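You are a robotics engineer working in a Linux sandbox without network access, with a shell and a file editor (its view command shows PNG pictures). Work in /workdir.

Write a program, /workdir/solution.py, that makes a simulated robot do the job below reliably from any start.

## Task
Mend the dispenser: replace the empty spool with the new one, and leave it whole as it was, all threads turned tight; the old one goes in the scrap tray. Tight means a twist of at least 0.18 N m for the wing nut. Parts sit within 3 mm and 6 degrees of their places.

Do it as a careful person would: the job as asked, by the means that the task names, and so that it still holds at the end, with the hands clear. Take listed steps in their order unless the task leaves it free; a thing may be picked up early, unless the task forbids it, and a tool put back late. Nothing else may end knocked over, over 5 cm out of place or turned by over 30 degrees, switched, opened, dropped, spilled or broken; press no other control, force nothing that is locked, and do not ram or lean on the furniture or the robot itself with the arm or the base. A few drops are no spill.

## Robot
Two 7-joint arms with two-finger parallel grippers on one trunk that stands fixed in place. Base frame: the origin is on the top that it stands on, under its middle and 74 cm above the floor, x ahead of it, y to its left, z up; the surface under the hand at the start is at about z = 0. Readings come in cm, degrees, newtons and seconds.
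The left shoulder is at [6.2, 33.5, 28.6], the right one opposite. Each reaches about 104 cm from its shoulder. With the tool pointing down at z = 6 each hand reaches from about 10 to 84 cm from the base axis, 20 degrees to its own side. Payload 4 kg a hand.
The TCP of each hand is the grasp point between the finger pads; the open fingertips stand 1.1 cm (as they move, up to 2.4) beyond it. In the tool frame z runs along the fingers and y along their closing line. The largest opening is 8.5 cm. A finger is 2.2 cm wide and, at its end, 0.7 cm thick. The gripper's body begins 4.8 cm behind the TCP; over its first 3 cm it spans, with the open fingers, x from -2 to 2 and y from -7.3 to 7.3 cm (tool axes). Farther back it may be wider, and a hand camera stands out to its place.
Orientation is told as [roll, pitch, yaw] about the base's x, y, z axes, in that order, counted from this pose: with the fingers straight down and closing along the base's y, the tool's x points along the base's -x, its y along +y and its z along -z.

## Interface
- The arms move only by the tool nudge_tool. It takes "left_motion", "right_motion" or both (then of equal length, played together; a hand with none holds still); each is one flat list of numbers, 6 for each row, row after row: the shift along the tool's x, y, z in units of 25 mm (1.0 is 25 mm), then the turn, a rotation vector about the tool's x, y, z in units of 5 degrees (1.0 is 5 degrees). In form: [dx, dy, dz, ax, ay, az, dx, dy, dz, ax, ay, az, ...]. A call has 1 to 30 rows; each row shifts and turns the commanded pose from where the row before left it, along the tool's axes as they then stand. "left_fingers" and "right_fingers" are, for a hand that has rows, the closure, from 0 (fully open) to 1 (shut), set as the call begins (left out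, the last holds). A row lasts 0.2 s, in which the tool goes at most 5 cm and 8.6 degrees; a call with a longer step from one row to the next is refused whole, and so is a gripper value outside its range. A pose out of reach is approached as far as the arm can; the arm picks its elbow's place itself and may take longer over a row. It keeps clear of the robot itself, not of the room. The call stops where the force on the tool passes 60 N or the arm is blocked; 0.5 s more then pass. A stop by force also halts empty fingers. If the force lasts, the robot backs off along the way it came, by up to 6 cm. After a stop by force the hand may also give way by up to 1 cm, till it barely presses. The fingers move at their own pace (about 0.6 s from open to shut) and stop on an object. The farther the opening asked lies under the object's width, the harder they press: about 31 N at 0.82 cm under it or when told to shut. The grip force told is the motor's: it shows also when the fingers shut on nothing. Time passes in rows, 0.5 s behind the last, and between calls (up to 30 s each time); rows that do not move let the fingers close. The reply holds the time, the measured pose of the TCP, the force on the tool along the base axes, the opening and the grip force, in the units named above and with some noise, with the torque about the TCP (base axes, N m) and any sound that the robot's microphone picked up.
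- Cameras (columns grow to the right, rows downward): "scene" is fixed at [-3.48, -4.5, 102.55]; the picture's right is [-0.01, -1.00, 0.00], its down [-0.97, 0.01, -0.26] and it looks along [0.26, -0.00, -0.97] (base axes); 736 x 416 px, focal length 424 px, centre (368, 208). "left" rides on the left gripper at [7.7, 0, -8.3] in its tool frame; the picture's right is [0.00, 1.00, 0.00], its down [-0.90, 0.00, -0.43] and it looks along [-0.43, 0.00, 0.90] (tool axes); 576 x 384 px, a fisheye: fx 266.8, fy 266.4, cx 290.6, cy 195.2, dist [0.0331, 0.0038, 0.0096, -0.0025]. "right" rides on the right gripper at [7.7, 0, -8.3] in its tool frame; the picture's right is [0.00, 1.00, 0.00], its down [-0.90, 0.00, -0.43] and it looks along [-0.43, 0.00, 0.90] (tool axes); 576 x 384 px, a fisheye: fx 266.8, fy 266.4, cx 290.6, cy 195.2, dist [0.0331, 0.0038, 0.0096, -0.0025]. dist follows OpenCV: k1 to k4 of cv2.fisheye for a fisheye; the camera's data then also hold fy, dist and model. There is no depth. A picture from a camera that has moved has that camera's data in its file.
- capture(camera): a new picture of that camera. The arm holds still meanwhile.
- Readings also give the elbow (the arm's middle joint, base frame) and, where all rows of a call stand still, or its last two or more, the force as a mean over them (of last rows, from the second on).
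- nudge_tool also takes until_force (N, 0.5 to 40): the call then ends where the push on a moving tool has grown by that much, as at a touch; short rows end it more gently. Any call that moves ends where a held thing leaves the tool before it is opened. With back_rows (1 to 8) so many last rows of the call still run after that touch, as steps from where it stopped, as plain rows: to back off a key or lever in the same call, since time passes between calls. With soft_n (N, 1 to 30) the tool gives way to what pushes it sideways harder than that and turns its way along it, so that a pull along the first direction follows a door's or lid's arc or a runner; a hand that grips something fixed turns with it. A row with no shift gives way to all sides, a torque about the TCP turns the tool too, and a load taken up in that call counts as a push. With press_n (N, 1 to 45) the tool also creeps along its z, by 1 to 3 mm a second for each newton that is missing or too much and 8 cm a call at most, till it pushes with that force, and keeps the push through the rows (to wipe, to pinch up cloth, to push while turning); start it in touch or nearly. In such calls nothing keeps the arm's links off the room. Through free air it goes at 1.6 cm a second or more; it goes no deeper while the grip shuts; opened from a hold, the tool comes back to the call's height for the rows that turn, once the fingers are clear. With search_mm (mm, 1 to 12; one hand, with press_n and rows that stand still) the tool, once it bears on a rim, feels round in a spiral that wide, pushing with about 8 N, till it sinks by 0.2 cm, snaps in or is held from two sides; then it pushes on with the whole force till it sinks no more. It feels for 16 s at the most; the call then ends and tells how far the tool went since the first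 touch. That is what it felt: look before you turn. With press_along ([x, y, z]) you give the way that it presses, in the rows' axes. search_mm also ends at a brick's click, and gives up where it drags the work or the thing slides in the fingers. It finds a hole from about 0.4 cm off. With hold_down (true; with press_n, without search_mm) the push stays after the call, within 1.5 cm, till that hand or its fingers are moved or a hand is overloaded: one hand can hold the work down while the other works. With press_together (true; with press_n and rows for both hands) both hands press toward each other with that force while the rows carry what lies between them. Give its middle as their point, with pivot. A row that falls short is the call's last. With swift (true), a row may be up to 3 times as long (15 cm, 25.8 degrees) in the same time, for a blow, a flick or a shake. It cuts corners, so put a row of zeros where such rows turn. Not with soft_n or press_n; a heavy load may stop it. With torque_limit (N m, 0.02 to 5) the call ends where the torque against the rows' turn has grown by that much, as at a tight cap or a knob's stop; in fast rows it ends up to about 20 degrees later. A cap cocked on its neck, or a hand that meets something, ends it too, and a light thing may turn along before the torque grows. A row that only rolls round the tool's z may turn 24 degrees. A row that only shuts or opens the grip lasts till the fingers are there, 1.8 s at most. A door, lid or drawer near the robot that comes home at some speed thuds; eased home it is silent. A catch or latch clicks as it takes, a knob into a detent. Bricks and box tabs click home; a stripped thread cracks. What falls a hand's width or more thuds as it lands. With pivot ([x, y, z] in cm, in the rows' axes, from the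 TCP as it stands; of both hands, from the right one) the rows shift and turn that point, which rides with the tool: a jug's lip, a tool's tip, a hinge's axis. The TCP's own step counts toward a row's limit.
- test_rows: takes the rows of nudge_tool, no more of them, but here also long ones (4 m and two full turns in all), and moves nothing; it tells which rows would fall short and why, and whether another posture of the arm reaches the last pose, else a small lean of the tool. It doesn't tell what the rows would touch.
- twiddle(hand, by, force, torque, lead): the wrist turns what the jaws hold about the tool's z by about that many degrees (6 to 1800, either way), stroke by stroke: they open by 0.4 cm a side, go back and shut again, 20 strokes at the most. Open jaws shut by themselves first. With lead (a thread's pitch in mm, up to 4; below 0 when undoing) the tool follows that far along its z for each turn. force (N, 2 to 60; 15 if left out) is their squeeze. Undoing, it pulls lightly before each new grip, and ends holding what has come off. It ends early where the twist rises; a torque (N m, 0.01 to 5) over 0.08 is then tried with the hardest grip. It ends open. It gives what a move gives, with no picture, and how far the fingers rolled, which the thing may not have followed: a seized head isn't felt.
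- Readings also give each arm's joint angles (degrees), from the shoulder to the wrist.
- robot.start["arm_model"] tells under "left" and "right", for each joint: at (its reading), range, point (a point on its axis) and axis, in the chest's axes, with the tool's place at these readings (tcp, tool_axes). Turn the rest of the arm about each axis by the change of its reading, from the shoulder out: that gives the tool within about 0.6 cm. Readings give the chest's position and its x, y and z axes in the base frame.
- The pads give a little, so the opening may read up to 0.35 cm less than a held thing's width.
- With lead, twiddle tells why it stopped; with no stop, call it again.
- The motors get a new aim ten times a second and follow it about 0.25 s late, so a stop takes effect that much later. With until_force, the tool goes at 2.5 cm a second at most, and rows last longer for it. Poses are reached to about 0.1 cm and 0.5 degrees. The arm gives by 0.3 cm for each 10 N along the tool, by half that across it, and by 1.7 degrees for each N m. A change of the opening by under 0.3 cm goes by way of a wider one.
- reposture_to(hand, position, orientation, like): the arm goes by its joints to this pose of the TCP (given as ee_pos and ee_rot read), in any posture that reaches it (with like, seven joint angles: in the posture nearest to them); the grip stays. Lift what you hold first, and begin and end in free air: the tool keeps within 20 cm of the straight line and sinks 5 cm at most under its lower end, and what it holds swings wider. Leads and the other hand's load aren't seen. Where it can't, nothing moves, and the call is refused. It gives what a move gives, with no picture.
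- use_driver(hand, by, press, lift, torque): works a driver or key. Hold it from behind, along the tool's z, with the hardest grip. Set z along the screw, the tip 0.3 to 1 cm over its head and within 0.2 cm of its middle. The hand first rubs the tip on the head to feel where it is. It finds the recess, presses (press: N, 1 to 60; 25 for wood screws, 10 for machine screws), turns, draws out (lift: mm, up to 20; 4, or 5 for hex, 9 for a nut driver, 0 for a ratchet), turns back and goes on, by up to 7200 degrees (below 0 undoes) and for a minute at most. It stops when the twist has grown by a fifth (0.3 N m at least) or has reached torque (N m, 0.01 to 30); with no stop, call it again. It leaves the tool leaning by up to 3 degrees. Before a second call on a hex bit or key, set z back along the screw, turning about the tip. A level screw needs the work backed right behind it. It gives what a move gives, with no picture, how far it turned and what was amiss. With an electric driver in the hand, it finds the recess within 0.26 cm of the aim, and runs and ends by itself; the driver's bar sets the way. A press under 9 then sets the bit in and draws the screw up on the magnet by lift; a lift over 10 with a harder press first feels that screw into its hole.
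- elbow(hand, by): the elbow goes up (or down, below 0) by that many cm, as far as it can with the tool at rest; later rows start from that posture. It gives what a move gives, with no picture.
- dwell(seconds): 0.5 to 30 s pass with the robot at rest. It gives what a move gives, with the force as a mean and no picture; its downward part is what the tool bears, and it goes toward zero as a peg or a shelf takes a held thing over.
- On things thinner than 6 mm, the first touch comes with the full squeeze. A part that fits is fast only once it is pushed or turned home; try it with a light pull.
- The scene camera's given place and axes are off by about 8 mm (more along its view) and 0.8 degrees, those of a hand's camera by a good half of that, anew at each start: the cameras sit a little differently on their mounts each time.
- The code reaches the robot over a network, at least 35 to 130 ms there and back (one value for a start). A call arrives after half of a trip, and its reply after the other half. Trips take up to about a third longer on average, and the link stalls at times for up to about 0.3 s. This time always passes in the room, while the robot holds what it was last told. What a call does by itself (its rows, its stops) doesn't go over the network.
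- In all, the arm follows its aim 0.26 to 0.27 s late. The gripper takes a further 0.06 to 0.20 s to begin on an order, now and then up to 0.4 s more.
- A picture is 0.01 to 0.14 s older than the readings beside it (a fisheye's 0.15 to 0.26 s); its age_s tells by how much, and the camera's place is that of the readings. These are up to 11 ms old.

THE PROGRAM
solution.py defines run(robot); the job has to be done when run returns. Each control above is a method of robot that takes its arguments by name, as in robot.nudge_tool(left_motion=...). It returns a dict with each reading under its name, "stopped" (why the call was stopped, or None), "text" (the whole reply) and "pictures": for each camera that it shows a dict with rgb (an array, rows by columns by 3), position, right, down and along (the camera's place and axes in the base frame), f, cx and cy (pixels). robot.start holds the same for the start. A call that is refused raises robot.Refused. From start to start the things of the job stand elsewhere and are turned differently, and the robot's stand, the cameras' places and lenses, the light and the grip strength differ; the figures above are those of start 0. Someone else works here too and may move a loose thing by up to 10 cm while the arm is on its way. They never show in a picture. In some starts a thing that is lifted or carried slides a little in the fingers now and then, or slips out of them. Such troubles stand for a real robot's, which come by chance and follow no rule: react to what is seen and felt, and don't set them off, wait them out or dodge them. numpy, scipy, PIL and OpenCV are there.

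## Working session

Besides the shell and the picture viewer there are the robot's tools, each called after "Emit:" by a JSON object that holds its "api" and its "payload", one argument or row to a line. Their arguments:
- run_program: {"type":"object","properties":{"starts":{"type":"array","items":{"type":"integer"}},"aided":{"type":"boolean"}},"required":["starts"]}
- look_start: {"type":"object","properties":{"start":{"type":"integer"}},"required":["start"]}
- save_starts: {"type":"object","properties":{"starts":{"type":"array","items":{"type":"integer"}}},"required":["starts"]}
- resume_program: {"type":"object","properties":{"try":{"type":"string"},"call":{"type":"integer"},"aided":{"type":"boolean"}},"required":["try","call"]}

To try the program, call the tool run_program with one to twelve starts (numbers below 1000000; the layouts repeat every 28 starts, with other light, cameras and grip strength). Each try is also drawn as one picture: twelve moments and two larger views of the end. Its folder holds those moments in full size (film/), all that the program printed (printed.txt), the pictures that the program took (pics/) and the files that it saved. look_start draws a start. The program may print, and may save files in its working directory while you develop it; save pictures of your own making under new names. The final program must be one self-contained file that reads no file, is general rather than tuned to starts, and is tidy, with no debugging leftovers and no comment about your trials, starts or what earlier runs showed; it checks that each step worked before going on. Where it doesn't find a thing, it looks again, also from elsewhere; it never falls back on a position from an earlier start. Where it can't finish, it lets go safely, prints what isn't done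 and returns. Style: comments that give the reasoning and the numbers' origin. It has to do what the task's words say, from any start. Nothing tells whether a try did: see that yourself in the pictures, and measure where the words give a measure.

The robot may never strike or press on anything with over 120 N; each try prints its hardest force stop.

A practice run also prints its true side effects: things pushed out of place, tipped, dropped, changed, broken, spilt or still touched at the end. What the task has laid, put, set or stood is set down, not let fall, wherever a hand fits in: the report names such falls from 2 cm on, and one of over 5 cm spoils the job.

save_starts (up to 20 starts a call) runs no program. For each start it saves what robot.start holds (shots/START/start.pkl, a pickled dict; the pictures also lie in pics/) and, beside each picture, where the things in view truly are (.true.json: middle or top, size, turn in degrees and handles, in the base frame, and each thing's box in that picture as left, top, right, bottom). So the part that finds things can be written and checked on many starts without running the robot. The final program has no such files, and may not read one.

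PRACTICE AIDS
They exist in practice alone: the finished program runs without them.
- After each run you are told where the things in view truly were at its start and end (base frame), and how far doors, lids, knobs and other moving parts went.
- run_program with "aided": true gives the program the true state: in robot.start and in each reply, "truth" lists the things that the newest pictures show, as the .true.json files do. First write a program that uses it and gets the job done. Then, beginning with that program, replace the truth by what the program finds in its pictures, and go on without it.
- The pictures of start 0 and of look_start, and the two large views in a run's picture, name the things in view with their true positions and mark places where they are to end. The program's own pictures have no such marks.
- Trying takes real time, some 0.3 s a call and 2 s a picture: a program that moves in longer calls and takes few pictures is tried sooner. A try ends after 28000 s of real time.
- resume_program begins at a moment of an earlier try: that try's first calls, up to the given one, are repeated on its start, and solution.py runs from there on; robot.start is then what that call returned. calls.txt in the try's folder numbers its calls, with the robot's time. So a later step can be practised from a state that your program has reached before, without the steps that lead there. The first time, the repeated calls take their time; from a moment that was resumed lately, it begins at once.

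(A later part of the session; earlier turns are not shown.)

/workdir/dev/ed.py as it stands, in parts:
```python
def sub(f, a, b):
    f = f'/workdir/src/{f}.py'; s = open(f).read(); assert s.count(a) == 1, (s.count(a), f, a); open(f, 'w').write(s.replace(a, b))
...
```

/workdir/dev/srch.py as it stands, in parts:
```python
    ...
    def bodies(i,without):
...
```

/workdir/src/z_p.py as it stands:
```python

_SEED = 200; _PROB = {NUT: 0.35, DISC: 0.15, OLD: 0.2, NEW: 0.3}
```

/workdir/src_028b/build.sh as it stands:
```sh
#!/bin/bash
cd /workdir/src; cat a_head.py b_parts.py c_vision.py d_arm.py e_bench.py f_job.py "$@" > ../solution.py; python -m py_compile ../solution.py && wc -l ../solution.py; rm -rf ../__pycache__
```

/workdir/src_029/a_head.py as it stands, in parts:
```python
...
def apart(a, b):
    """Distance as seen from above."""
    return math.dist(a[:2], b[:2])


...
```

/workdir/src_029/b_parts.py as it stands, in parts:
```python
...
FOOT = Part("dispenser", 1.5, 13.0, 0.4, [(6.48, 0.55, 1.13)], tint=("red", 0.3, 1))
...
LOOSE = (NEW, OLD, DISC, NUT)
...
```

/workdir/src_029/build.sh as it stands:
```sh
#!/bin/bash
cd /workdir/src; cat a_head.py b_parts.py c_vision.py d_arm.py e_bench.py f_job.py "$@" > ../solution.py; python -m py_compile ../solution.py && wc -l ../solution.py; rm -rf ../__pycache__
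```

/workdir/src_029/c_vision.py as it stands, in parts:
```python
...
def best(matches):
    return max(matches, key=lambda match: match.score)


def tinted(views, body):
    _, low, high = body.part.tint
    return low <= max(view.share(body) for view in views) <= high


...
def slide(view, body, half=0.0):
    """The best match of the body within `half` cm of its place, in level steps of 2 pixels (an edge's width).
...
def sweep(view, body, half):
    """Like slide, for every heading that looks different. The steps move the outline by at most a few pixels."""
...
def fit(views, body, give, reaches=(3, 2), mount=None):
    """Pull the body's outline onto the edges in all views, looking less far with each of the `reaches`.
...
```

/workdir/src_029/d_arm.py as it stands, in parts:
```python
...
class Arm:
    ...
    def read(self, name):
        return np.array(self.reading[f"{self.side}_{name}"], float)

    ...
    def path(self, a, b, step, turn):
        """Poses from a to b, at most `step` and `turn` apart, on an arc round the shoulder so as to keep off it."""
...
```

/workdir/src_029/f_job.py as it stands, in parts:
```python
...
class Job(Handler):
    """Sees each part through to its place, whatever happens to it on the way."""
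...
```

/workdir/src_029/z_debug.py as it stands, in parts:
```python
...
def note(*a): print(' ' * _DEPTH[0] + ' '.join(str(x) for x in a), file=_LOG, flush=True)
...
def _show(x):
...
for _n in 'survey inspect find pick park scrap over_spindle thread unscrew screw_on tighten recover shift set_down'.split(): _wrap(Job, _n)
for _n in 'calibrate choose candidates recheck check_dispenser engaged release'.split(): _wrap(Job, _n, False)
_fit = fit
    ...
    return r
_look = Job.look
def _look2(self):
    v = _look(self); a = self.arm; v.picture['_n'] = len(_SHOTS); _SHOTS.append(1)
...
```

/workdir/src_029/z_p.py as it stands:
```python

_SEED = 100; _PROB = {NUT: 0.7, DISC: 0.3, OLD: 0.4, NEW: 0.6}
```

```bash
cd /workdir && python - <<'EOF'
import sys; sys.path.insert(0,'dev')
from ed import sub
sub('e_bench','return apart(body.middle, self.bodies[FOOT].p) < 1 and body.bottom > 1.7','return body.part in LOOSE and apart(body.middle, self.bodies[FOOT].p) < 1 and body.bottom > 1.7')
EOF
src/build.sh z_debug.py z_p.py z_fault.py
# compare the behaviour-bearing code with the last version that ran, ignoring comments and docstrings
python - <<'EOF'
import ast, difflib
def funcs(d):
    src=''.join(open(f'/workdir/{d}/{n}.py').read() for n in 'a_head b_parts c_vision d_arm e_bench f_job'.split()); out={}
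    def add(n,pre=''):
        if isinstance(n,ast.FunctionDef):
            if ast.get_docstring(n): n.body=n.body[1:]
            out.setdefault((pre if pre in('View','Arm','Bench','Body','Pose','Part') else '')+'.'+n.name,[]).extend(ast.unparse(n).split('\n'))
        elif isinstance(n,ast.ClassDef):
            for m in n.body: add(m,n.name)
        elif isinstance(n,ast.Assign): out['='+ast.unparse(n.targets[0])]=[ast.unparse(n.value)]
    for n in ast.parse(src).body: add(n)
    return out
a,b=funcs('src_028b'),funcs('src')
skip={'.'+x for x in 'survey pick screw_on tighten unscrew grasps choose travel run shift leave scrap approach inspect refined steadied thread recover __init__ candidates matches look look_from grasp crowding cleared rise release'.split()}
for k in a.keys()&b.keys():
    if a[k]!=b[k] and k not in skip:
        print('##',k); print('\n'.join(l.strip()[:170] for l in difflib.unified_diff([x.strip() for x in a[k]],[x.strip() for x in b[k]],n=0,lineterm='') if l[:2] not in('@@','--','++')))
print(sorted(a.keys()-b.keys()), sorted(b.keys()-a.keys()))
EOF
```

```text
1587 ../solution.py
## Bench.floors
-if part in LOOSE and other not in (part, NUT) and (body.lean < 20):
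+if part in LOOSE and other not in (part, NUT) and body.upright:
## Bench.room
-z, columns = (points[:, 2], self.columns(without))
+loose = [(*body.middle[:2], max((apart(p, body.middle) for p in body.hull)), body.top) for body in self.loose(without)]
+z, columns = (points[:, 2], np.array(self.robot + self.fixtures() + loose))
-unknown = np.maximum(self.bare(points) + z / 2.7, z - 27)
+unknown = np.maximum(self.bare(points) + z / STEEP, z - TALL)
-return np.min([unknown, known.min(1), WALL - points[:, 0]], axis=0)
+return np.min([unknown, known.min(1), FAR - points[:, 0]], axis=0)
## .bearing_of
-return sum((slide(view, Body(body.part, axis + turn @ (body.p - axis), turn @ body.R)).score for view in views))
+swung = Body(body.part, axis + turn @ (body.p - axis), turn @ body.R)
+return sum((slide(view, swung).score for view in views))
## .turn_nut
-arm, before = (self.arm, self.arm.pose.yaw)
-free = arm.move(self.nut_pose(by), torque_limit=limit)
-self.seats[NUT] = np.clip(self.seats[NUT] + PITCH * (arm.pose.yaw - before) / 360, SEAT[NUT], SPINDLE)
+before = self.arm.pose.yaw
+free = self.arm.move(self.nut_pose(by), torque_limit=limit)
+self.seats[NUT] = self.nut_level(self.arm.pose.yaw - before)
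## Bench.survey
-bare |= self.inside(cv2.fillConvexPoly(np.ones(bare.shape, np.uint8), cv2.convexHull(corners), 0)) < 1.5
+outside = cv2.fillConvexPoly(np.ones(bare.shape, np.uint8), cv2.convexHull(corners), 0)
+bare |= self.inside(outside) < 1.5
## .sweep
-return best((slide(view, body.rotated(turned(yaw * UP)), half) for yaw in headings(body)))
+if body.part is TRAY:
+yaws = np.arange(0, 90, 7.5)
+elif body.part is NUT:
+yaws = range(0, 360 if 20 < body.lean < 160 else 180, 15)
+else:
+yaws = [0] if body.upright else range(0, 180, 12)
+return best((slide(view, body.rotated(turned(yaw * UP)), half) for yaw in yaws))
## Arm.unwind
-self.move(self.pose.raised(max(0, HIGH - self.pose.p[2])))
-if self.p[2] > 30:
+self.move(self.pose.lifted_to(HIGH))
+if self.p[2] > HIGH - 8:
## .recheck
-def recheck(self, view, body):
-score, seen = best([slide(view, body, 1.2), sweep(view, body, 1.2)])
+@staticmethod
+def recheck(view, body):
+_, seen = best([slide(view, body, 1.2), sweep(view, body, 1.2)])
## .headings
-def headings(body):
-if body.part is TRAY:
-return np.arange(0, 90, 7.5)
-if body.part is NUT:
-return range(0, 360 if 20 < body.lean < 160 else 180, 15)
-return range(0, 180, 12) if body.lean > 20 else [0]
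-if body.lean < 20 and body.part is not NUT:
+if body.upright and body.part is not NUT:
## Bench.fixtures
-columns = list(self.robot)
+columns = []
-columns += [(x, y, 6.5, FLOORS[FOOT]), (x, y, 2, 2.1), (x, y, 0.5, SPINDLE), (*(foot.p + POST * foot.R[:, 0])[:2], 0.8, 6.2)]
+columns += [(x, y, 6.5, FLOORS[FOOT]), (x, y, 2, SEAT[OLD]), (x, y, 0.5, SPINDLE), (*(foot.p + POST * foot.R[:, 0])[:2], 0.8, 6.2)]
-columns += [(*(tray.p + tray.R @ p)[:2], 0.6, 2.5) for a, b in TRAY.wires for p in np.linspace(a, b, 15)]
+walls = [tray.p + tray.R @ p for a, b in TRAY.wires for p in np.linspace(a, b, 15)]
+columns += [(x, y, 0.6, TRAY.height) for x, y, _ in walls]
## .fit
-def fit(views, body, give, frame=np.eye(3), reaches=(3, 2), mount=None):
-give = np.r_[give, np.zeros(6) if mount is None else [0.4, 0.4, 0.6, 0.5, 0.5, 0.5]]
+def fit(views, body, give, reaches=(3, 2), mount=None):
+give = np.r_[give, np.zeros(6) if mount is None else MOUNT_PLAY]
-return body.rotated(turned(frame @ change[3:6])).shifted(frame @ change[:3])
+return body.rotated(turned(change[3:6])).shifted(change[:3])
## .calibrate
-score, body = fit(views, resting(model, at(axis, 0)), [1, 1, 0, 0, 0, 0], reaches=reaches, mount=self.mount)
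+score, body = fit(views, resting(model, at(axis, 0)), [1, 1, 0, 0, 0, 0], reaches, self.mount)
## Pose.carry
-def carry(self, body):
-return Body(body.part, self.p + self.R @ body.p, self.R @ body.R)
+def carry(self, held):
+return Body(held.part, self.p + self.R @ held.p, self.R @ held.R)
## .yaws
-return [self.arm.yaw_for(place, twist) for twist in range(-110, 111, 10)]
+return [self.arm.yaw_for(place, twist) for twist in range(-TWIST, TWIST + 1, 10)]
## =STACK
-Part('dispenser', 10.2, 13.0, 0.4, FOOT.drums + [(r, low + SEAT[part], high + SEAT[part]) for part in (OLD, DISC) for r, low, high in part.drums], [(0.44, 10.13), (0.9, 
+Part('dispenser', 10.2, 13.0, 0.4, tint=('red', 0.2, 1), rings=[(0.44, 10.13), (0.9, 10.13)], drums=[*FOOT.drums, *[(r, low + SEAT[part], high + SEAT[part]) for part in 
## =NUT
-Part('wing nut', 2.2, 1.75, 0.34, [(0.9, 0.0, 1.03)], [(0.44, 0.0), (0.44, 1.03), (0.9, 1.03)], WINGS, leans=[(0, 0), (50, 90), (90, 20), (90, -20), (122, 0), (180, 0)])
+Part('wing nut', 2.2, 1.75, 0.34, [(0.9, 0.0, 1.03)], [(0.44, 0.0), (0.44, 1.03), (0.9, 1.03)], WINGS, TUMBLING)
## Bench.others
-hulls += [drum((x, y), radius, floor, top) for x, y, radius, top in self.fixtures()[len(self.robot):] if top > floor + 0.5]
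+hulls += [drum((x, y), radius, floor, top) for x, y, radius, top in self.fixtures() if top > floor + 0.5]
## .could_be
-if part in PLAIN:
-return self.bench.room(spots, part) > 0.4
-return np.ones(len(spots), bool)
+return self.bench.room(spots, part) > 0.4 if part in PLAIN else np.ones(len(spots), bool)
## Bench.on_spindle
-return apart(body.middle, self.bodies[FOOT].p) < 1 and body.bottom > 1.7
+return body.part in LOOSE and apart(body.middle, self.bodies[FOOT].p) < 1 and (body.bottom > 1.7)
## .edges
-return (points[good], (pixels + normals * offset[:, None])[good], normals[good], (weight / weight.max() * agree[pick])[good])
+found = pixels + normals * offset[:, None]
+return (points[good], found[good], normals[good], (weight / weight.max() * agree[pick])[good])
## .check_dispenser
-self.move_dispenser(now.p)
+self.bench.move_dispenser(now.p)
## .in_reach
-return 10 < apart(place, self.arm.shoulder) < 70 and -12 < place[0] < WALL - 12 and (apart(place, (0, 0)) > 10)
+return 10 < apart(place, self.arm.shoulder) < 70 and apart(place, (0, 0)) > 10 and (-12 < place[0] < FAR - 12)
## .nut_pose
-level = np.clip(self.seats[NUT] + PITCH * by / 360, SEAT[NUT], SPINDLE)
-return Pose(at(self.bodies[FOOT].p, level + NUT_GRIP), self.arm.pose.yaw + by)
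+return Pose(at(self.bodies[FOOT].p, self.nut_level(by) + NUT_GRIP), self.arm.pose.yaw + by)
## Arm.reaches
-over = pose._replace(p=at(pose.p, max(pose.p[2], self.pose.p[2], 25)))
-poses = [self.pose._replace(p=at(self.pose.p, over.p[2]))]
-poses += self.path(poses[0], over, 12, 30) + [pose]
+z = max(pose.p[2], self.pose.p[2], 25)
+poses = [self.pose.lifted_to(z)]
+poses += self.path(poses[0], pose.lifted_to(z), 12, 30) + [pose]
## View.hints
-tint, least, _ = part.tint
-if least:
-return self.sample(self.tints[tint] & self.clear, pixels).any()
+if part in PLAIN:
+return self.sample(self.tints[part.tint[0]] & self.clear, pixels).any()
## Arm.path
-ends = [(apart(pose.p, self.shoulder), math.radians(self.bearing(pose.p)), pose.p[2], pose.yaw, pose.tilt) for pose in (a, b)]
+ends = [(apart(p, self.shoulder), math.radians(self.bearing(p)), p[2], yaw, tilt) for p, yaw, tilt in (a, b)]
## Bench.bare
-i, j = np.clip(np.rint((points[:, :2] - self.corner) / CELL), 0, np.subtract(self.depth.shape, 1)).astype(int).T
-return self.depth[i, j]
+cells = np.clip(np.rint((points[:, :2] - self.corner) / CELL), 0, np.subtract(self.depth.shape, 1))
+return self.depth[tuple(cells.astype(int).T)]
['.move_dispenser', '.shape', '.unmixed', '=POST', '=WALL', 'Bench.columns'] ['.nut_level', '.run_down', '.seat', '=(POST, EYE_LEVEL)', '=(TALL, STEEP)', '=FAR', '=MOUNT_PLAY', '=STROKES', '=TIGHT', '=TUMBLING', '=TWIST', 'Bench.move_dispenser', 'Body.upright', 'Pose.lifted_to']
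```

Emit:
{"api": "run_program", "payload": {
  "starts": [55],
  "aided": true
}}

```text
start 55: the program crashed; ended at 79 s after 44 calls; force stops 0; side effects: none; picture: runs/030_start55/film.png
truly, at the start (base frame, cm): dispenser foot middle [31.7, -48.3, 4.9], turned -109.0 degrees; spool middle [34.2, -66.3, 2.9], turned -139.0 degrees; brake disc middle [31.7, -48.3, 8.5], turned -109.0 degrees; wing nut middle [31.7, -48.3, 10.2], turned -109.0 degrees; empty spool middle [31.7, -48.3, 5.0], turned -109.0 degrees; scrap tray top [28.5, -23.0, 0.4], turned -90.0 degrees; leaflet middle [55.8, -49.3, 13.3], turned -92.0 degrees; two-hole stopper middle [34.5, 1.5, 0.7], turned -55.0 degrees; stock carton middle [60.5, 20.0, 5.0], turned -93.0 degrees; strap buckle middle [28.0, -5.5, 0.7], turned -30.0 degrees; case lid middle [41.5, 18.0, 2.5], turned -88.0 degrees; scrap tray middle [28.5, -23.0, 1.3], turned -90.0 degrees; ball stopper middle [21.5, 1.0, 1.1], turned -90.0 degrees
truly, at the end (base frame, cm): dispenser foot middle [31.7, -48.3, 4.9], turned -109.0 degrees; spool middle [34.2, -66.3, 2.9], turned -139.0 degrees; brake disc middle [31.7, -48.3, 8.5], turned -109.0 degrees; wing nut middle [31.7, -48.3, 10.2], turned -109.0 degrees; empty spool middle [31.7, -48.3, 5.0], turned -109.0 degrees; scrap tray top [28.5, -23.0, 0.4], turned -90.0 degrees; leaflet middle [55.8, -49.3, 13.3], turned -92.0 degrees; scrap tray middle [28.5, -23.0, 1.3], turned -90.0 degrees; case lid middle [41.5, 18.0, 2.5], turned -88.0 degrees; sample case middle [25.5, 18.0, 1.1], turned -90.0 degrees; two-hole stopper middle [34.5, 1.5, 0.7], turned -55.0 degrees; ball stopper middle [21.5, 1.0, 1.1], turned -90.0 degrees; strap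 buckle middle [28.0, -5.5, 0.7], turned -30.0 degrees; stock carton middle [60.5, 20.0, 5.0], turned -93.0 degrees
Traceback (most recent call last):
  File "solution.py", line 1558, in run
    try: _run(_Spy(robot))
         ~~~~^^^^^^^^^^^^^
  File "solution.py", line 1466, in run
    step()
    ~~~~^^
  File "solution.py", line 1458, in <lambda>
    ("take the wing nut off", lambda: job.shift(NUT, job.park)),
                                      ~~~~~~~~~^^^^^^^^^^^^^^^
  File "solution.py", line 1567, in _shift2
    _F['left'] = int(_RNG.random() < _PROB.get(part, 0)); return _shift(self, part, put)
                                                                 ~~~~~~^^^^^^^^^^^^^^^^^
  File "solution.py", line 1509, in g
    try: r = f(self, *a, **k)
             ~^^^^^^^^^^^^^^^
  File "solution.py", line 1416, in shift
    self.pick(part)
    ~~~~~~~~~^^^^^^
  File "solution.py", line 1509, in g
    try: r = f(self, *a, **k)
             ~^^^^^^^^^^^^^^^
  File "solution.py", line 1263, in pick
    pose, neat = self.approach(part)
                 ~~~~~~~~~~~~~^^^^^^
  File "solution.py", line 1246, in approach
    if seated and not self.check_dispenser(view):
                      ~~~~~~~~~~~~~~~~~~~~^^^^^^
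  File "solution.py", line 1509, in g
    try: r = f(self, *a, **k)
             ~^^^^^^^^^^^^^^^
  File "solution.py", line 1001, in check_dispenser
    seen = self.recheck(view, was)
  File "solution.py", line 1509, in g
    try: r = f(self, *a, **k)
             ~^^^^^^^^^^^^^^^
TypeError: Finder.recheck() takes 2 positional arguments but 3 were given
```

```bash
cd /workdir && python - <<'EOF'
import sys; sys.path.insert(0,'dev')
from ed import sub
sub('f_job','''    @staticmethod
    def recheck(view, body):
        """The body as one picture shows it within 1.2 cm of its known place, or None."""
        _, seen = best([slide(view, body, 1.2), sweep(view, body, 1.2)])
        score, seen = fit([view], seen, [0.4, 0.4, 0, 0, 0, 8])
        return seen if score >= 0.85 * body.part.least and tinted([view], seen) else None

''','')
s=open('src/f_job.py').read().replace('self.recheck(','recheck('); open('src/f_job.py','w').write(s)
open('src/c_vision.py','a').write('''

def recheck(view, body):
    """The body as one picture shows it within 1.2 cm of its place, or None. What is expected needs less proof."""
    _, seen = best([slide(view, body, 1.2), sweep(view, body, 1.2)])
    score, seen = fit([view], seen, [0.4, 0.4, 0, 0, 0, 8])
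    return seen if score >= 0.85 * body.part.least and tinted([view], seen) else None
''')
sub('z_debug',"'calibrate choose candidates recheck check_dispenser","'calibrate choose candidates check_dispenser")
sub('z_debug',"_look = Job.look\n","_recheck = recheck\ndef recheck(view, body):\n    r = _recheck(view, body); note('< recheck', _show(view), _show(body), '=', _show(r)); return r\n_look = Job.look\n")
EOF
tail -22 src/c_vision.py | head -16; src/build.sh z_debug.py z_p.py z_fault.py
```

```text
    def misses(x, found, scale):
        now, out = place(x), [0.5 * x]  # a weak pull towards the first guess
        for view, (local, pixels, normals, weight) in zip(views, found):
            miss = ((view.project(now.p + local @ now.R.T) - pixels) * normals).sum(1)
            out.append(np.sign(miss) * scale * np.sqrt(weight * np.log1p((miss / scale) ** 2)))  # Cauchy's loss
        return np.concatenate(out)

    x = np.zeros(free.sum())
    for reach in reaches:
        now = place(x)
        found = [((points - now.p) @ now.R, *rest) for points, *rest in (edges(view, now, reach) for view in views)]
        x = least_squares(misses, x, args=(found, 0.3 * reach), method="lm", xtol=1e-3, ftol=1e-3).x
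    now = place(x)
    return Match(float(np.median([slide(view, now).score for view in views])), now)

1590 ../solution.py
```

Emit:
{"api": "run_program", "payload": {
  "starts": [55],
  "aided": true
}}

```text
start 55: the program ran to its end; ended at 581 s after 258 calls; force stops 0; side effects: none; picture: runs/031_start55/film.png
truly, at the start (base frame, cm): dispenser foot middle [31.7, -48.3, 4.9], turned -109.0 degrees; spool middle [34.2, -66.3, 2.9], turned -139.0 degrees; brake disc middle [31.7, -48.3, 8.5], turned -109.0 degrees; wing nut middle [31.7, -48.3, 10.2], turned -109.0 degrees; empty spool middle [31.7, -48.3, 5.0], turned -109.0 degrees; scrap tray top [28.5, -23.0, 0.4], turned -90.0 degrees; leaflet middle [55.8, -49.3, 13.3], turned -92.0 degrees; two-hole stopper middle [34.5, 1.5, 0.7], turned -55.0 degrees; stock carton middle [60.5, 20.0, 5.0], turned -93.0 degrees; strap buckle middle [28.0, -5.5, 0.7], turned -30.0 degrees; case lid middle [41.5, 18.0, 2.5], turned -88.0 degrees; scrap tray middle [28.5, -23.0, 1.3], turned -90.0 degrees; ball stopper middle [21.5, 1.0, 1.1], turned -90.0 degrees
truly, at the end (base frame, cm): dispenser foot middle [31.7, -48.3, 4.9], turned -109.0 degrees; spool middle [31.6, -48.3, 5.0], turned -120.0 degrees; brake disc middle [31.6, -48.2, 8.5], turned -106.0 degrees; wing nut middle [31.7, -48.3, 10.2], turned -99.0 degrees; empty spool middle [29.0, -22.8, 3.3], turned -53.0 degrees; scrap tray top [28.5, -23.0, 0.4], turned -90.0 degrees; leaflet middle [55.8, -49.3, 13.3], turned -92.0 degrees; case lid middle [41.5, 18.0, 2.5], turned -88.0 degrees; sample case middle [25.5, 18.0, 1.1], turned -90.0 degrees; scrap tray middle [28.5, -23.0, 1.3], turned -90.0 degrees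; two-hole stopper middle [34.5, 1.5, 0.7], turned -55.0 degrees; stock carton middle [60.5, 20.0, 5.0], turned -93.0 degrees; ball stopper middle [21.5, 1.0, 1.1], turned -90.0 degrees; strap buckle middle [28.0, -5.5, 0.7], turned -30.0 degrees; wheel stopper middle [21.5, 34.5, 0.7], turned 60.0 degrees
The dispenser is mended.
```

Emit:
{"api": "run_program", "payload": {
  "starts": [41,42,43,44,45,46,47,48,49,50,51,52],
  "aided": true
}}

```text
start 41: the program ran to its end; ended at 795 s after 330 calls; force stops 0; side effects: none; picture: runs/032_start41/film.png
truly, at the start (base frame, cm): dispenser foot middle [22.1, -56.0, 4.9], turned -100.0 degrees; spool middle [24.6, -75.9, 2.9], turned 52.0 degrees; brake disc middle [22.1, -56.0, 8.5], turned -100.0 degrees; wing nut middle [22.1, -56.0, 10.2], turned -100.0 degrees; empty spool middle [22.1, -56.0, 5.0], turned -100.0 degrees; scrap tray top [28.5, -33.0, 0.4], turned -90.0 degrees; stock carton middle [60.5, 10.0, 5.0], turned -93.0 degrees; case lid middle [41.5, 8.0, 2.5], turned -88.0 degrees; two-hole stopper middle [34.5, -8.5, 0.7], turned -55.0 degrees; sample case middle [25.5, 8.0, 1.1], turned -90.0 degrees; strap buckle middle [28.0, -15.5, 0.7], turned -30.0 degrees
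truly, at the end (base frame, cm): dispenser foot middle [22.1, -56.0, 4.9], turned -100.0 degrees; spool middle [22.1, -56.0, 5.0], turned 62.0 degrees; brake disc middle [22.1, -56.0, 8.5], turned -51.0 degrees; wing nut middle [22.1, -56.0, 10.2], turned -123.0 degrees; empty spool middle [28.9, -33.1, 3.3], turned -45.0 degrees; scrap tray top [28.5, -33.0, 0.4], turned -90.0 degrees; sample case middle [25.5, 8.0, 1.1], turned -90.0 degrees; scrap tray middle [28.5, -33.0, 1.3], turned -90.0 degrees; case lid middle [41.5, 8.0, 2.5], turned -88.0 degrees; leaflet middle [51.7, -40.7, 13.3], turned -100.0 degrees; ball stopper middle [21.5, -9.0, 1.1], turned -90.0 degrees; two-hole stopper middle [34.5, -8.5, 0.7], turned -55.0 degrees; wheel stopper middle [21.5, 24.5, 0.7], turned 60.0 degrees; strap buckle middle [28.0, -15.5, 0.7], turned -30.0 degrees
Trying again, as INJECTED drop.
Trying again, as INJECTED drop.
The dispenser is mended.

start 42: the program ran to its end; ended at 601 s after 279 calls; force stops 0; side effects: none; picture: runs/032_start42/film.png
truly, at the start (base frame, cm): dispenser foot middle [20.8, -53.7, 4.9], turned -95.0 degrees; spool middle [25.6, -69.4, 2.9], turned -106.0 degrees; brake disc middle [20.8, -53.7, 8.5], turned -95.0 degrees; wing nut middle [20.8, -53.7, 10.2], turned -95.0 degrees; empty spool middle [20.8, -53.7, 5.0], turned -95.0 degrees; scrap tray top [33.5, -33.0, 0.4], turned -90.0 degrees; two-hole stopper middle [39.5, -8.5, 0.7], turned -55.0 degrees; case lid middle [46.5, 8.0, 2.5], turned -88.0 degrees; strap buckle middle [33.0, -15.5, 0.7], turned -30.0 degrees; ball stopper middle [26.5, -9.0, 1.1], turned -90.0 degrees; sample case middle [30.5, 8.0, 1.1], turned -90.0 degrees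; leaflet middle [56.2, -42.9, 13.3], turned -103.0 degrees; stock carton middle [65.5, 10.0, 5.0], turned -93.0 degrees; scrap tray middle [33.5, -33.0, 1.3], turned -90.0 degrees
truly, at the end (base frame, cm): dispenser foot middle [20.7, -53.7, 4.9], turned -94.0 degrees; spool middle [20.7, -53.7, 5.0], turned -97.0 degrees; brake disc middle [20.7, -53.6, 8.5], turned -92.0 degrees; wing nut middle [20.7, -53.7, 10.2], turned -126.0 degrees; empty spool middle [33.8, -32.8, 3.3], turned -29.0 degrees; scrap tray top [33.5, -33.0, 0.4], turned -90.0 degrees; sample case middle [30.5, 8.0, 1.1], turned -90.0 degrees; scrap tray middle [33.5, -33.0, 1.3], turned -90.0 degrees; ball stopper middle [26.5, -9.0, 1.1], turned -90.0 degrees; case lid middle [46.5, 8.0, 2.5], turned -88.0 degrees; two-hole stopper middle [39.5, -8.5, 0.7], turned -55.0 degrees; wheel stopper middle [26.5, 24.5, 0.7], turned 60.0 degrees; leaflet middle [56.2, -42.9, 13.3], turned -103.0 degrees; strap buckle middle [33.0, -15.5, 0.7], turned -30.0 degrees
Trying again, as INJECTED drop.
The dispenser is mended.

start 43: the program ran to its end; ended at 779 s after 330 calls; force stops 0; side effects: none; picture: runs/032_start43/film.png
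truly, at the start (base frame, cm): dispenser foot middle [22.8, -47.5, 4.9], turned -132.0 degrees; spool middle [13.4, -63.2, 2.9], turned -151.0 degrees; brake disc middle [22.8, -47.5, 8.5], turned -132.0 degrees; wing nut middle [22.8, -47.5, 10.2], turned -132.0 degrees; empty spool middle [22.8, -47.5, 5.0], turned -132.0 degrees; scrap tray top [23.5, -28.0, 0.4], turned -90.0 degrees; leaflet middle [49.4, -45.8, 13.3], turned -96.0 degrees; stock carton middle [55.5, 15.0, 5.0], turned -93.0 degrees; case lid middle [36.5, 13.0, 2.5], turned -88.0 degrees; two-hole stopper middle [29.5, -3.5, 0.7], turned -55.0 degrees
truly, at the end (base frame, cm): dispenser foot middle [22.7, -47.6, 4.9], turned -133.0 degrees; spool middle [22.6, -47.6, 5.0], turned -116.0 degrees; brake disc middle [22.8, -47.6, 8.5], turned -135.0 degrees; wing nut middle [22.7, -47.6, 10.2], turned -117.0 degrees; empty spool middle [23.7, -27.7, 3.3], turned -81.0 degrees; scrap tray top [23.5, -28.0, 0.4], turned -90.0 degrees; leaflet middle [49.4, -45.8, 13.3], turned -96.0 degrees; scrap tray middle [23.5, -28.0, 1.3], turned -90.0 degrees; case lid middle [36.5, 13.0, 2.5], turned -88.0 degrees; sample case middle [20.5, 13.0, 1.1], turned -90.0 degrees; two-hole stopper middle [29.5, -3.5, 0.7], turned -55.0 degrees; stock carton middle [55.5, 15.0, 5.0], turned -93.0 degrees; ball stopper middle [16.5, -4.0, 1.1], turned -90.0 degrees; strap buckle middle [23.0, -10.5, 0.7], turned -30.0 degrees; wheel stopper middle [16.5, 29.5, 0.7], turned 60.0 degrees
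Trying again, as INJECTED drop.
The dispenser is mended.

start 44: the program ran to its end; ended at 857 s after 353 calls; force stops 0; side effects: none; picture: runs/032_start44/film.png
truly, at the start (base frame, cm): dispenser foot middle [23.7, -48.8, 4.9], turned -158.0 degrees; spool middle [37.8, -66.4, 2.9], turned -75.0 degrees; brake disc middle [23.7, -48.8, 8.5], turned -158.0 degrees; wing nut middle [23.7, -48.8, 10.2], turned -158.0 degrees; empty spool middle [23.7, -48.8, 5.0], turned -158.0 degrees; scrap tray top [33.5, -28.0, 0.4], turned -90.0 degrees; leaflet middle [55.0, -54.3, 13.3], turned -82.0 degrees; case lid middle [46.5, 13.0, 2.5], turned -88.0 degrees; two-hole stopper middle [39.5, -3.5, 0.7], turned -55.0 degrees; strap buckle middle [33.0, -10.5, 0.7], turned -30.0 degrees; stock carton middle [65.5, 15.0, 5.0], turned -93.0 degrees; ball stopper middle [26.5, -4.0, 1.1], turned -90.0 degrees; sample case middle [30.5, 13.0, 1.1], turned -90.0 degrees; scrap tray middle [33.5, -28.0, 1.3], turned -90.0 degrees
truly, at the end (base frame, cm): dispenser foot middle [23.7, -48.9, 4.9], turned -158.0 degrees; spool middle [23.6, -48.8, 5.0], turned -79.0 degrees; brake disc middle [23.7, -48.8, 8.5], turned -170.0 degrees; wing nut middle [23.7, -48.9, 10.2], turned 67.0 degrees; empty spool middle [32.7, -28.6, 3.3], turned -142.0 degrees; scrap tray top [33.5, -28.0, 0.4], turned -90.0 degrees; scrap tray middle [33.5, -28.0, 1.3], turned -90.0 degrees; sample case middle [30.5, 13.0, 1.1], turned -90.0 degrees; leaflet middle [55.0, -54.3, 13.3], turned -82.0 degrees; case lid middle [46.5, 13.0, 2.5], turned -88.0 degrees; ball stopper middle [26.5, -4.0, 1.1], turned -90.0 degrees; two-hole stopper middle [39.5, -3.5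, 0.7], turned -55.0 degrees; wheel stopper middle [26.5, 29.5, 0.7], turned 60.0 degrees; strap buckle middle [33.0, -10.5, 0.7], turned -30.0 degrees
Trying again, as INJECTED drop.
Trying again, as INJECTED drop.
Trying again, as INJECTED drop.
The dispenser is mended.

start 45: the program ran to its end; ended at 676 s after 303 calls; force stops 0; side effects: none; picture: runs/032_start45/film.png
truly, at the start (base frame, cm): dispenser foot middle [23.6, -5.1, 4.9], turned -78.0 degrees; spool middle [26.3, -20.6, 2.9], turned 9.0 degrees; brake disc middle [23.6, -5.1, 8.5], turned -78.0 degrees; wing nut middle [23.6, -5.1, 10.2], turned -78.0 degrees; empty spool middle [23.6, -5.1, 5.0], turned -78.0 degrees; scrap tray top [33.5, 12.0, 0.4], turned -90.0 degrees; scrap tray middle [33.5, 12.0, 1.3], turned -90.0 degrees; leaflet middle [60.7, 2.0, 13.3], turned -92.0 degrees; strap buckle middle [33.0, 29.5, 0.7], turned -30.0 degrees
truly, at the end (base frame, cm): dispenser foot middle [23.5, -5.0, 4.9], turned -78.0 degrees; spool middle [23.5, -5.0, 5.0], turned 49.0 degrees; brake disc middle [23.6, -5.0, 8.5], turned -79.0 degrees; wing nut middle [23.5, -5.0, 10.2], turned -14.0 degrees; empty spool middle [33.7, 12.3, 3.3], turned -84.0 degrees; scrap tray top [33.5, 12.0, 0.4], turned -90.0 degrees; scrap tray middle [33.5, 12.0, 1.3], turned -90.0 degrees; case lid middle [46.5, 53.0, 2.5], turned -88.0 degrees; sample case middle [30.5, 53.0, 1.1], turned -90.0 degrees; two-hole stopper middle [39.5, 36.5, 0.7], turned -55.0 degrees; ball stopper middle [26.5, 36.0, 1.1], turned -90.0 degrees; wheel stopper middle [26.5, 69.5, 0.7], turned 60.0 degrees; strap buckle middle [33.0, 29.5, 0.7], turned -30.0 degrees; leaflet middle [60.7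, 2.0, 13.3], turned -92.0 degrees; stock carton middle [65.5, 55.0, 5.0], turned -93.0 degrees
Trying again, as INJECTED drop.
The dispenser is mended.

start 46: the program ran to its end; ended at 736 s after 305 calls; force stops 0; side effects: none; picture: runs/032_start46/film.png
truly, at the start (base frame, cm): dispenser foot middle [24.7, -46.6, 4.9], turned -127.0 degrees; spool middle [25.1, -65.1, 2.9], turned 7.0 degrees; brake disc middle [24.7, -46.6, 8.5], turned -127.0 degrees; wing nut middle [24.7, -46.6, 10.2], turned -127.0 degrees; empty spool middle [24.7, -46.6, 5.0], turned -127.0 degrees; scrap tray top [28.5, -23.0, 0.4], turned -90.0 degrees; leaflet middle [53.9, -54.1, 13.3], turned -94.0 degrees; two-hole stopper middle [34.5, 1.5, 0.7], turned -55.0 degrees; case lid middle [41.5, 18.0, 2.5], turned -88.0 degrees; strap buckle middle [28.0, -5.5, 0.7], turned -30.0 degrees; stock carton middle [60.5, 20.0, 5.0], turned -93.0 degrees; ball stopper middle [21.5, 1.0, 1.1], turned -90.0 degrees
truly, at the end (base frame, cm): dispenser foot middle [24.8, -46.6, 4.9], turned -127.0 degrees; spool middle [24.8, -46.5, 5.0], turned 30.0 degrees; brake disc middle [24.8, -46.5, 8.5], turned -128.0 degrees; wing nut middle [24.8, -46.6, 10.2], turned 71.0 degrees; empty spool middle [29.0, -23.5, 3.3], turned -68.0 degrees; scrap tray top [28.5, -23.0, 0.4], turned -90.0 degrees; case lid middle [41.5, 18.0, 2.5], turned -88.0 degrees; leaflet middle [53.9, -54.1, 13.3], turned -94.0 degrees; scrap tray middle [28.5, -23.0, 1.3], turned -90.0 degrees; sample case middle [25.5, 18.0, 1.1], turned -90.0 degrees; two-hole stopper middle [34.5, 1.5, 0.7], turned -55.0 degrees; stock carton middle [60.5, 20.0, 5.0], turned -93.0 degrees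; ball stopper middle [21.5, 1.0, 1.1], turned -90.0 degrees; strap buckle middle [28.0, -5.5, 0.7], turned -30.0 degrees; wheel stopper middle [21.5, 34.5, 0.7], turned 60.0 degrees
Trying again, as INJECTED drop.
Trying again, as INJECTED drop.
The dispenser is mended.

start 47: the program ran to its end; ended at 924 s after 366 calls; force stops 0; side effects: none; picture: runs/032_start47/film.png
truly, at the start (base frame, cm): dispenser foot middle [23.7, -5.2, 4.9], turned -67.0 degrees; spool middle [34.8, -20.0, 2.9], turned 156.0 degrees; brake disc middle [23.7, -5.2, 8.5], turned -67.0 degrees; wing nut middle [23.7, -5.2, 10.2], turned -67.0 degrees; empty spool middle [23.7, -5.2, 5.0], turned -67.0 degrees; scrap tray top [33.5, 12.0, 0.4], turned -90.0 degrees; leaflet middle [52.9, -21.7, 13.3], turned -96.0 degrees; scrap tray middle [33.5, 12.0, 1.3], turned -90.0 degrees; strap buckle middle [33.0, 29.5, 0.7], turned -30.0 degrees; two-hole stopper middle [39.5, 36.5, 0.7], turned -55.0 degrees
truly, at the end (base frame, cm): dispenser foot middle [23.8, -5.3, 4.9], turned -67.0 degrees; spool middle [23.8, -5.3, 5.0], turned -171.0 degrees; brake disc middle [23.7, -5.3, 8.5], turned -53.0 degrees; wing nut middle [23.8, -5.3, 10.2], turned -10.0 degrees; empty spool middle [33.8, 12.2, 3.3], turned -58.0 degrees; scrap tray top [33.5, 12.0, 0.4], turned -90.0 degrees; scrap tray middle [33.5, 12.0, 1.3], turned -90.0 degrees; case lid middle [46.5, 53.0, 2.5], turned -88.0 degrees; sample case middle [30.5, 53.0, 1.1], turned -90.0 degrees; leaflet middle [52.9, -21.7, 13.3], turned -96.0 degrees; two-hole stopper middle [39.5, 36.5, 0.7], turned -55.0 degrees; ball stopper middle [26.5, 36.0, 1.1], turned -90.0 degrees; strap buckle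 middle [33.0, 29.5, 0.7], turned -30.0 degrees; wheel stopper middle [26.5, 69.5, 0.7], turned 60.0 degrees; stock carton middle [65.5, 55.0, 5.0], turned -93.0 degrees
Trying again, as INJECTED drop.
Trying again, as stopped in row 11 (right hand): the held thing left the tool; the commanded pose is now the measured one.
The dispenser is mended.

start 48: the program ran to its end; ended at 664 s after 286 calls; force stops 0; side effects: none; picture: runs/032_start48/film.png
truly, at the start (base frame, cm): dispenser foot middle [30.2, -47.8, 4.9], turned -111.0 degrees; spool middle [19.1, -63.6, 2.9], turned 157.0 degrees; brake disc middle [30.2, -47.8, 8.5], turned -111.0 degrees; wing nut middle [30.2, -47.8, 10.2], turned -111.0 degrees; empty spool middle [30.2, -47.8, 5.0], turned -111.0 degrees; scrap tray top [28.5, -28.0, 0.4], turned -90.0 degrees; leaflet middle [53.9, -51.8, 13.3], turned -99.0 degrees; two-hole stopper middle [34.5, -3.5, 0.7], turned -55.0 degrees; case lid middle [41.5, 13.0, 2.5], turned -88.0 degrees; strap buckle middle [28.0, -10.5, 0.7], turned -30.0 degrees; stock carton middle [60.5, 15.0, 5.0], turned -93.0 degrees; scrap tray middle [28.5, -28.0, 1.3], turned -90.0 degrees; ball stopper middle [21.5, -4.0, 1.1], turned -90.0 degrees
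truly, at the end (base frame, cm): dispenser foot middle [30.2, -47.6, 4.9], turned -106.0 degrees; spool middle [30.2, -47.6, 5.0], turned -168.0 degrees; brake disc middle [30.1, -47.7, 8.5], turned -104.0 degrees; wing nut middle [30.2, -47.6, 10.2], turned -99.0 degrees; empty spool middle [27.0, -27.2, 3.3], turned 115.0 degrees; scrap tray top [28.6, -28.0, 0.4], turned -90.0 degrees; leaflet middle [53.9, -51.8, 13.3], turned -99.0 degrees; scrap tray middle [28.6, -28.0, 1.3], turned -90.0 degrees; case lid middle [41.5, 13.0, 2.5], turned -88.0 degrees; sample case middle [25.5, 13.0, 1.1], turned -90.0 degrees; two-hole stopper middle [34.5, -3.5, 0.7], turned -55.0 degrees; ball stopper middle [21.5, -4.0, 1.1], turned -90.0 degrees; strap buckle middle [28.0, -10.5, 0.7], turned -30.0 degrees; wheel stopper middle [21.5, 29.5, 0.7], turned 60.0 degrees; stock carton middle [60.5, 15.0, 5.0], turned -93.0 degrees
Trying again, as INJECTED drop.
The dispenser is mended.

start 49: the program ran to its end; ended at 680 s after 298 calls; force stops 0; side effects: none; picture: runs/032_start49/film.png
truly, at the start (base frame, cm): dispenser foot middle [26.0, -43.7, 4.9], turned -91.0 degrees; spool middle [24.9, -63.0, 2.9], turned 27.0 degrees; brake disc middle [26.0, -43.7, 8.5], turned -91.0 degrees; wing nut middle [26.0, -43.7, 10.2], turned -91.0 degrees; empty spool middle [26.0, -43.7, 5.0], turned -91.0 degrees; scrap tray top [28.5, -23.0, 0.4], turned -90.0 degrees; two-hole stopper middle [34.5, 1.5, 0.7], turned -55.0 degrees; leaflet middle [56.3, -31.5, 13.3], turned -93.0 degrees; strap buckle middle [28.0, -5.5, 0.7], turned -30.0 degrees; scrap tray middle [28.5, -23.0, 1.3], turned -90.0 degrees; case lid middle [41.5, 18.0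, 2.5], turned -88.0 degrees; ball stopper middle [21.5, 1.0, 1.1], turned -90.0 degrees; stock carton middle [60.5, 20.0, 5.0], turned -93.0 degrees; sample case middle [25.5, 18.0, 1.1], turned -90.0 degrees
truly, at the end (base frame, cm): dispenser foot middle [26.1, -43.6, 4.9], turned -105.0 degrees; spool middle [26.1, -43.6, 5.0], turned 42.0 degrees; brake disc middle [26.1, -43.6, 8.5], turned -107.0 degrees; wing nut middle [26.1, -43.6, 10.2], turned 78.0 degrees; empty spool middle [28.7, -23.3, 3.3], turned -40.0 degrees; scrap tray top [28.5, -23.0, 0.4], turned -90.0 degrees; case lid middle [41.5, 18.0, 2.5], turned -88.0 degrees; scrap tray middle [28.5, -23.0, 1.3], turned -90.0 degrees; leaflet middle [56.3, -31.5, 13.3], turned -93.0 degrees; sample case middle [25.5, 18.0, 1.1], turned -90.0 degrees; two-hole stopper middle [34.5, 1.5, 0.7], turned -55.0 degrees; stock carton middle [60.5, 20.0, 5.0], turned -93.0 degrees; ball stopper middle [21.5, 1.0, 1.1], turned -90.0 degrees; strap buckle middle [28.0, -5.5, 0.7], turned -30.0 degrees; wheel stopper middle [21.5, 34.5, 0.7], turned 60.0 degrees
Trying again, as INJECTED drop.
The dispenser is mended.

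start 50: the program ran to its end; ended at 970 s after 385 calls; force stops 0; side effects: none; picture: runs/032_start50/film.png
truly, at the start (base frame, cm): dispenser foot middle [37.6, -16.3, 4.9], turned -112.0 degrees; spool middle [21.6, -16.7, 2.9], turned -102.0 degrees; brake disc middle [37.6, -16.3, 8.5], turned -112.0 degrees; wing nut middle [37.6, -16.3, 10.2], turned -112.0 degrees; empty spool middle [37.6, -16.3, 5.0], turned -112.0 degrees; scrap tray top [33.5, 12.0, 0.4], turned -90.0 degrees; leaflet middle [59.7, -13.5, 13.3], turned -93.0 degrees; scrap tray middle [33.5, 12.0, 1.3], turned -90.0 degrees; strap buckle middle [33.0, 29.5, 0.7], turned -30.0 degrees; two-hole stopper middle [39.5, 36.5, 0.7], turned -55.0 degrees
truly, at the end (base frame, cm): dispenser foot middle [37.6, -16.3, 4.9], turned -112.0 degrees; spool middle [37.6, -16.4, 5.0], turned -119.0 degrees; brake disc middle [37.6, -16.4, 8.5], turned 171.0 degrees; wing nut middle [37.6, -16.3, 10.2], turned 135.0 degrees; empty spool middle [33.7, 12.2, 3.3], turned -81.0 degrees; scrap tray top [33.5, 12.0, 0.4], turned -90.0 degrees; leaflet middle [59.7, -13.5, 13.3], turned -93.0 degrees; case lid middle [46.5, 53.0, 2.5], turned -88.0 degrees; sample case middle [30.5, 53.0, 1.1], turned -90.0 degrees; two-hole stopper middle [39.5, 36.5, 0.7], turned -55.0 degrees; ball stopper middle [26.5, 36.0, 1.1], turned -90.0 degrees; scrap tray middle [33.5, 12.0, 1.3], turned -90.0 degrees; strap buckle middle [33.0, 29.5, 0.7], turned -30.0 degrees; stock carton middle [65.5, 55.0, 5.0], turned -93.0 degrees
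Trying again, as INJECTED drop.
Trying again, as the wing nut did not come down where it should.
Trying again, as INJECTED drop.
Trying again, as INJECTED drop.
Trying again, as INJECTED drop.
The dispenser is mended.

start 51: the program ran to its end; ended at 658 s after 291 calls; force stops 0; side effects: none; picture: runs/032_start51/film.png
truly, at the start (base frame, cm): dispenser foot middle [26.2, -3.1, 4.9], turned -141.0 degrees; spool middle [32.4, -18.4, 2.9], turned -73.0 degrees; brake disc middle [26.2, -3.1, 8.5], turned -141.0 degrees; wing nut middle [26.2, -3.1, 10.2], turned -141.0 degrees; empty spool middle [26.2, -3.1, 5.0], turned -141.0 degrees; scrap tray top [33.5, 22.0, 0.4], turned -90.0 degrees; leaflet middle [61.4, 3.5, 13.3], turned -92.0 degrees; scrap tray middle [33.5, 22.0, 1.3], turned -90.0 degrees; strap buckle middle [33.0, 39.5, 0.7], turned -30.0 degrees; two-hole stopper middle [39.5, 46.5, 0.7], turned -55.0 degrees; ball stopper middle [26.5, 46.0, 1.1], turned -90.0 degrees
truly, at the end (base frame, cm): dispenser foot middle [26.2, -3.1, 4.9], turned -141.0 degrees; spool middle [26.2, -3.1, 5.0], turned -27.0 degrees; brake disc middle [26.2, -3.0, 8.5], turned -142.0 degrees; wing nut middle [26.2, -3.1, 10.2], turned -16.0 degrees; empty spool middle [33.6, 22.3, 3.3], turned -154.0 degrees; scrap tray top [33.5, 22.0, 0.4], turned -90.0 degrees; sample case middle [30.5, 63.0, 1.1], turned -90.0 degrees; scrap tray middle [33.5, 22.0, 1.3], turned -90.0 degrees; ball stopper middle [26.5, 46.0, 1.1], turned -90.0 degrees; case lid middle [46.5, 63.0, 2.5], turned -88.0 degrees; leaflet middle [61.4, 3.5, 13.3], turned -92.0 degrees; two-hole stopper middle [39.5, 46.5, 0.7], turned -55.0 degrees; wheel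 stopper middle [26.5, 79.5, 0.7], turned 60.0 degrees; strap buckle middle [33.0, 39.5, 0.7], turned -30.0 degrees
Trying again, as INJECTED drop.
The dispenser is mended.

start 52: the program ran to its end; ended at 629 s after 290 calls; force stops 0; side effects: none; picture: runs/032_start52/film.png
truly, at the start (base frame, cm): dispenser foot middle [17.2, -55.8, 4.9], turned -84.0 degrees; spool middle [31.9, -75.1, 2.9], turned 28.0 degrees; brake disc middle [17.2, -55.8, 8.5], turned -84.0 degrees; wing nut middle [17.2, -55.8, 10.2], turned -84.0 degrees; empty spool middle [17.2, -55.8, 5.0], turned -84.0 degrees; scrap tray top [23.5, -33.0, 0.4], turned -90.0 degrees; stock carton middle [55.5, 10.0, 5.0], turned -93.0 degrees; case lid middle [36.5, 8.0, 2.5], turned -88.0 degrees; two-hole stopper middle [29.5, -8.5, 0.7], turned -55.0 degrees
truly, at the end (base frame, cm): dispenser foot middle [17.2, -55.8, 4.9], turned -87.0 degrees; spool middle [17.2, -55.7, 5.0], turned 36.0 degrees; brake disc middle [17.2, -55.7, 8.5], turned -88.0 degrees; wing nut middle [17.2, -55.8, 10.2], turned 44.0 degrees; empty spool middle [23.6, -32.7, 3.3], turned -39.0 degrees; scrap tray top [23.5, -33.0, 0.4], turned -90.0 degrees; case lid middle [36.5, 8.0, 2.5], turned -88.0 degrees; scrap tray middle [23.5, -33.0, 1.3], turned -90.0 degrees; sample case middle [20.5, 8.0, 1.1], turned -90.0 degrees; leaflet middle [48.1, -44.9, 13.3], turned -100.0 degrees; two-hole stopper middle [29.5, -8.5, 0.7], turned -55.0 degrees; ball stopper middle [16.5, -9.0, 1.1], turned -90.0 degrees; strap buckle middle [23.0, -15.5, 0.7], turned -30.0 degrees; wheel stopper middle [16.5, 24.5, 0.7], turned 60.0 degrees; stock carton middle [55.5, 10.0, 5.0], turned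 -93.0 degrees
Trying again, as stopped in row 7 (right hand): the held thing left the tool; the commanded pose is now the measured one.
The dispenser is mended.
```

```bash
cd /workdir && for s in 41 42 43 44 45 46 47 48 49 50 51 52; do f=$(ls runs/032_start$s/log.txt runs/032_start$s/*/log.txt 2>/dev/null | head -1); echo -n "$s: "; awk '/> tighten/{t=1} t&&/release|recheck/{t=0} t' $f | grep -o 'Tz [-0-9.]*' | cut -c4- | tr '\n' ' '; echo; done; f=runs/032_start49/log.txt; grep -n -o '^ *[0-9]* r n[0-9]*.\{0,40\}\|F([^)]*)\|> [a-z_]*' $f | grep -B1 'F(' | cut -c1-110 | tail -30
```

```text
41: 0.03 0.04 0.03 0.0 0.16 0.22 0.13 0.1 0.06 0.03 0.08 0.17 0.37 0.41 0.01 0.01 -0.01 
42: -0.01 0.03 -0.03 0.19 0.19 0.2 0.23 0.28 0.14 0.07 0.0 0.3 0.35 0.32 0.02 0.0 0.01 
43: 0.01 0.01 0.07 0.2 0.19 0.26 0.12 0.17 0.11 0.1 0.14 0.33 0.43 0.02 -0.02 0.03 
44: -0.01 -0.01 0.02 0.16 0.25 0.19 0.1 0.11 0.1 0.01 0.26 0.36 0.48 0.03 -0.02 -0.01 
45: 0.01 0.0 -0.03 0.15 0.22 0.3 0.29 0.33 0.2 0.19 0.19 0.03 0.37 0.02 0.0 0.01 
46: 0.02 -0.02 0.0 0.05 -0.01 0.1 0.22 0.27 0.33 0.24 0.22 0.13 0.04 0.17 0.38 0.04 0.01 0.0 
47: 0.02 0.03 0.01 0.16 0.26 0.19 0.21 0.13 0.06 0.02 0.17 0.31 0.39 -0.04 0.0 -0.02 
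48: 0.05 0.02 -0.01 0.13 0.23 0.26 0.31 0.19 0.24 0.17 0.14 0.22 0.43 0.02 -0.02 0.02 
49: -0.02 -0.02 0.01 0.12 0.26 0.02 0.12 0.09 0.12 0.27 0.19 0.41 0.27 0.27 0.24 0.37 0.0 0.02 -0.01 
50: 0.0 0.02 0.05 0.16 0.2 0.13 0.11 0.1 0.01 0.0 0.19 0.3 0.47 0.42 0.01 0.01 0.01 
51: 0.01 -0.04 0.0 -0.01 0.15 0.19 0.26 0.19 0.16 0.11 0.1 0.14 0.27 0.32 0.57 0.0 0.0 0.0 
52: -0.02 0.01 -0.02 -0.02 0.12 0.19 0.27 0.21 0.18 0.16 0.09 0.11 0.35 0.18 0.4 0.0 -0.01 0.03 
349:   514 r n4  p 25.99 -43.70 12.56 r 0.0 0.2 61.7 F 
349:F(26.0 -43.6 4.9 y-91 t0)
--
416:   668 r n1  p 26.02 -43.82 11.80 r -0.3 0.2 -108.3
416:F(26.1 -43.6 4.9 y-92 t0)
417:   669 r n1  p 26.03 -43.81 11.81 r -0.3 0.1 -113.3
417:F(26.1 -43.7 4.9 y-93 t0)
418:   669 r n1  p 26.09 -43.78 11.80 r -0.4 0.0 -118.2
418:F(26.1 -43.6 4.9 y-97 t0)
419:   670 r n1  p 26.07 -43.75 11.81 r -0.2 0.0 -123.4
419:F(26.1 -43.6 4.9 y-99 t0)
420:   671 r n1  p 26.04 -43.74 11.82 r -0.1 -0.1 -128.
420:F(26.1 -43.6 4.9 y-103 t0)
421:   672 r n1  p 26.08 -43.72 11.82 r -0.3 -0.3 -132.
421:F(26.1 -43.6 4.9 y-105 t0)
```

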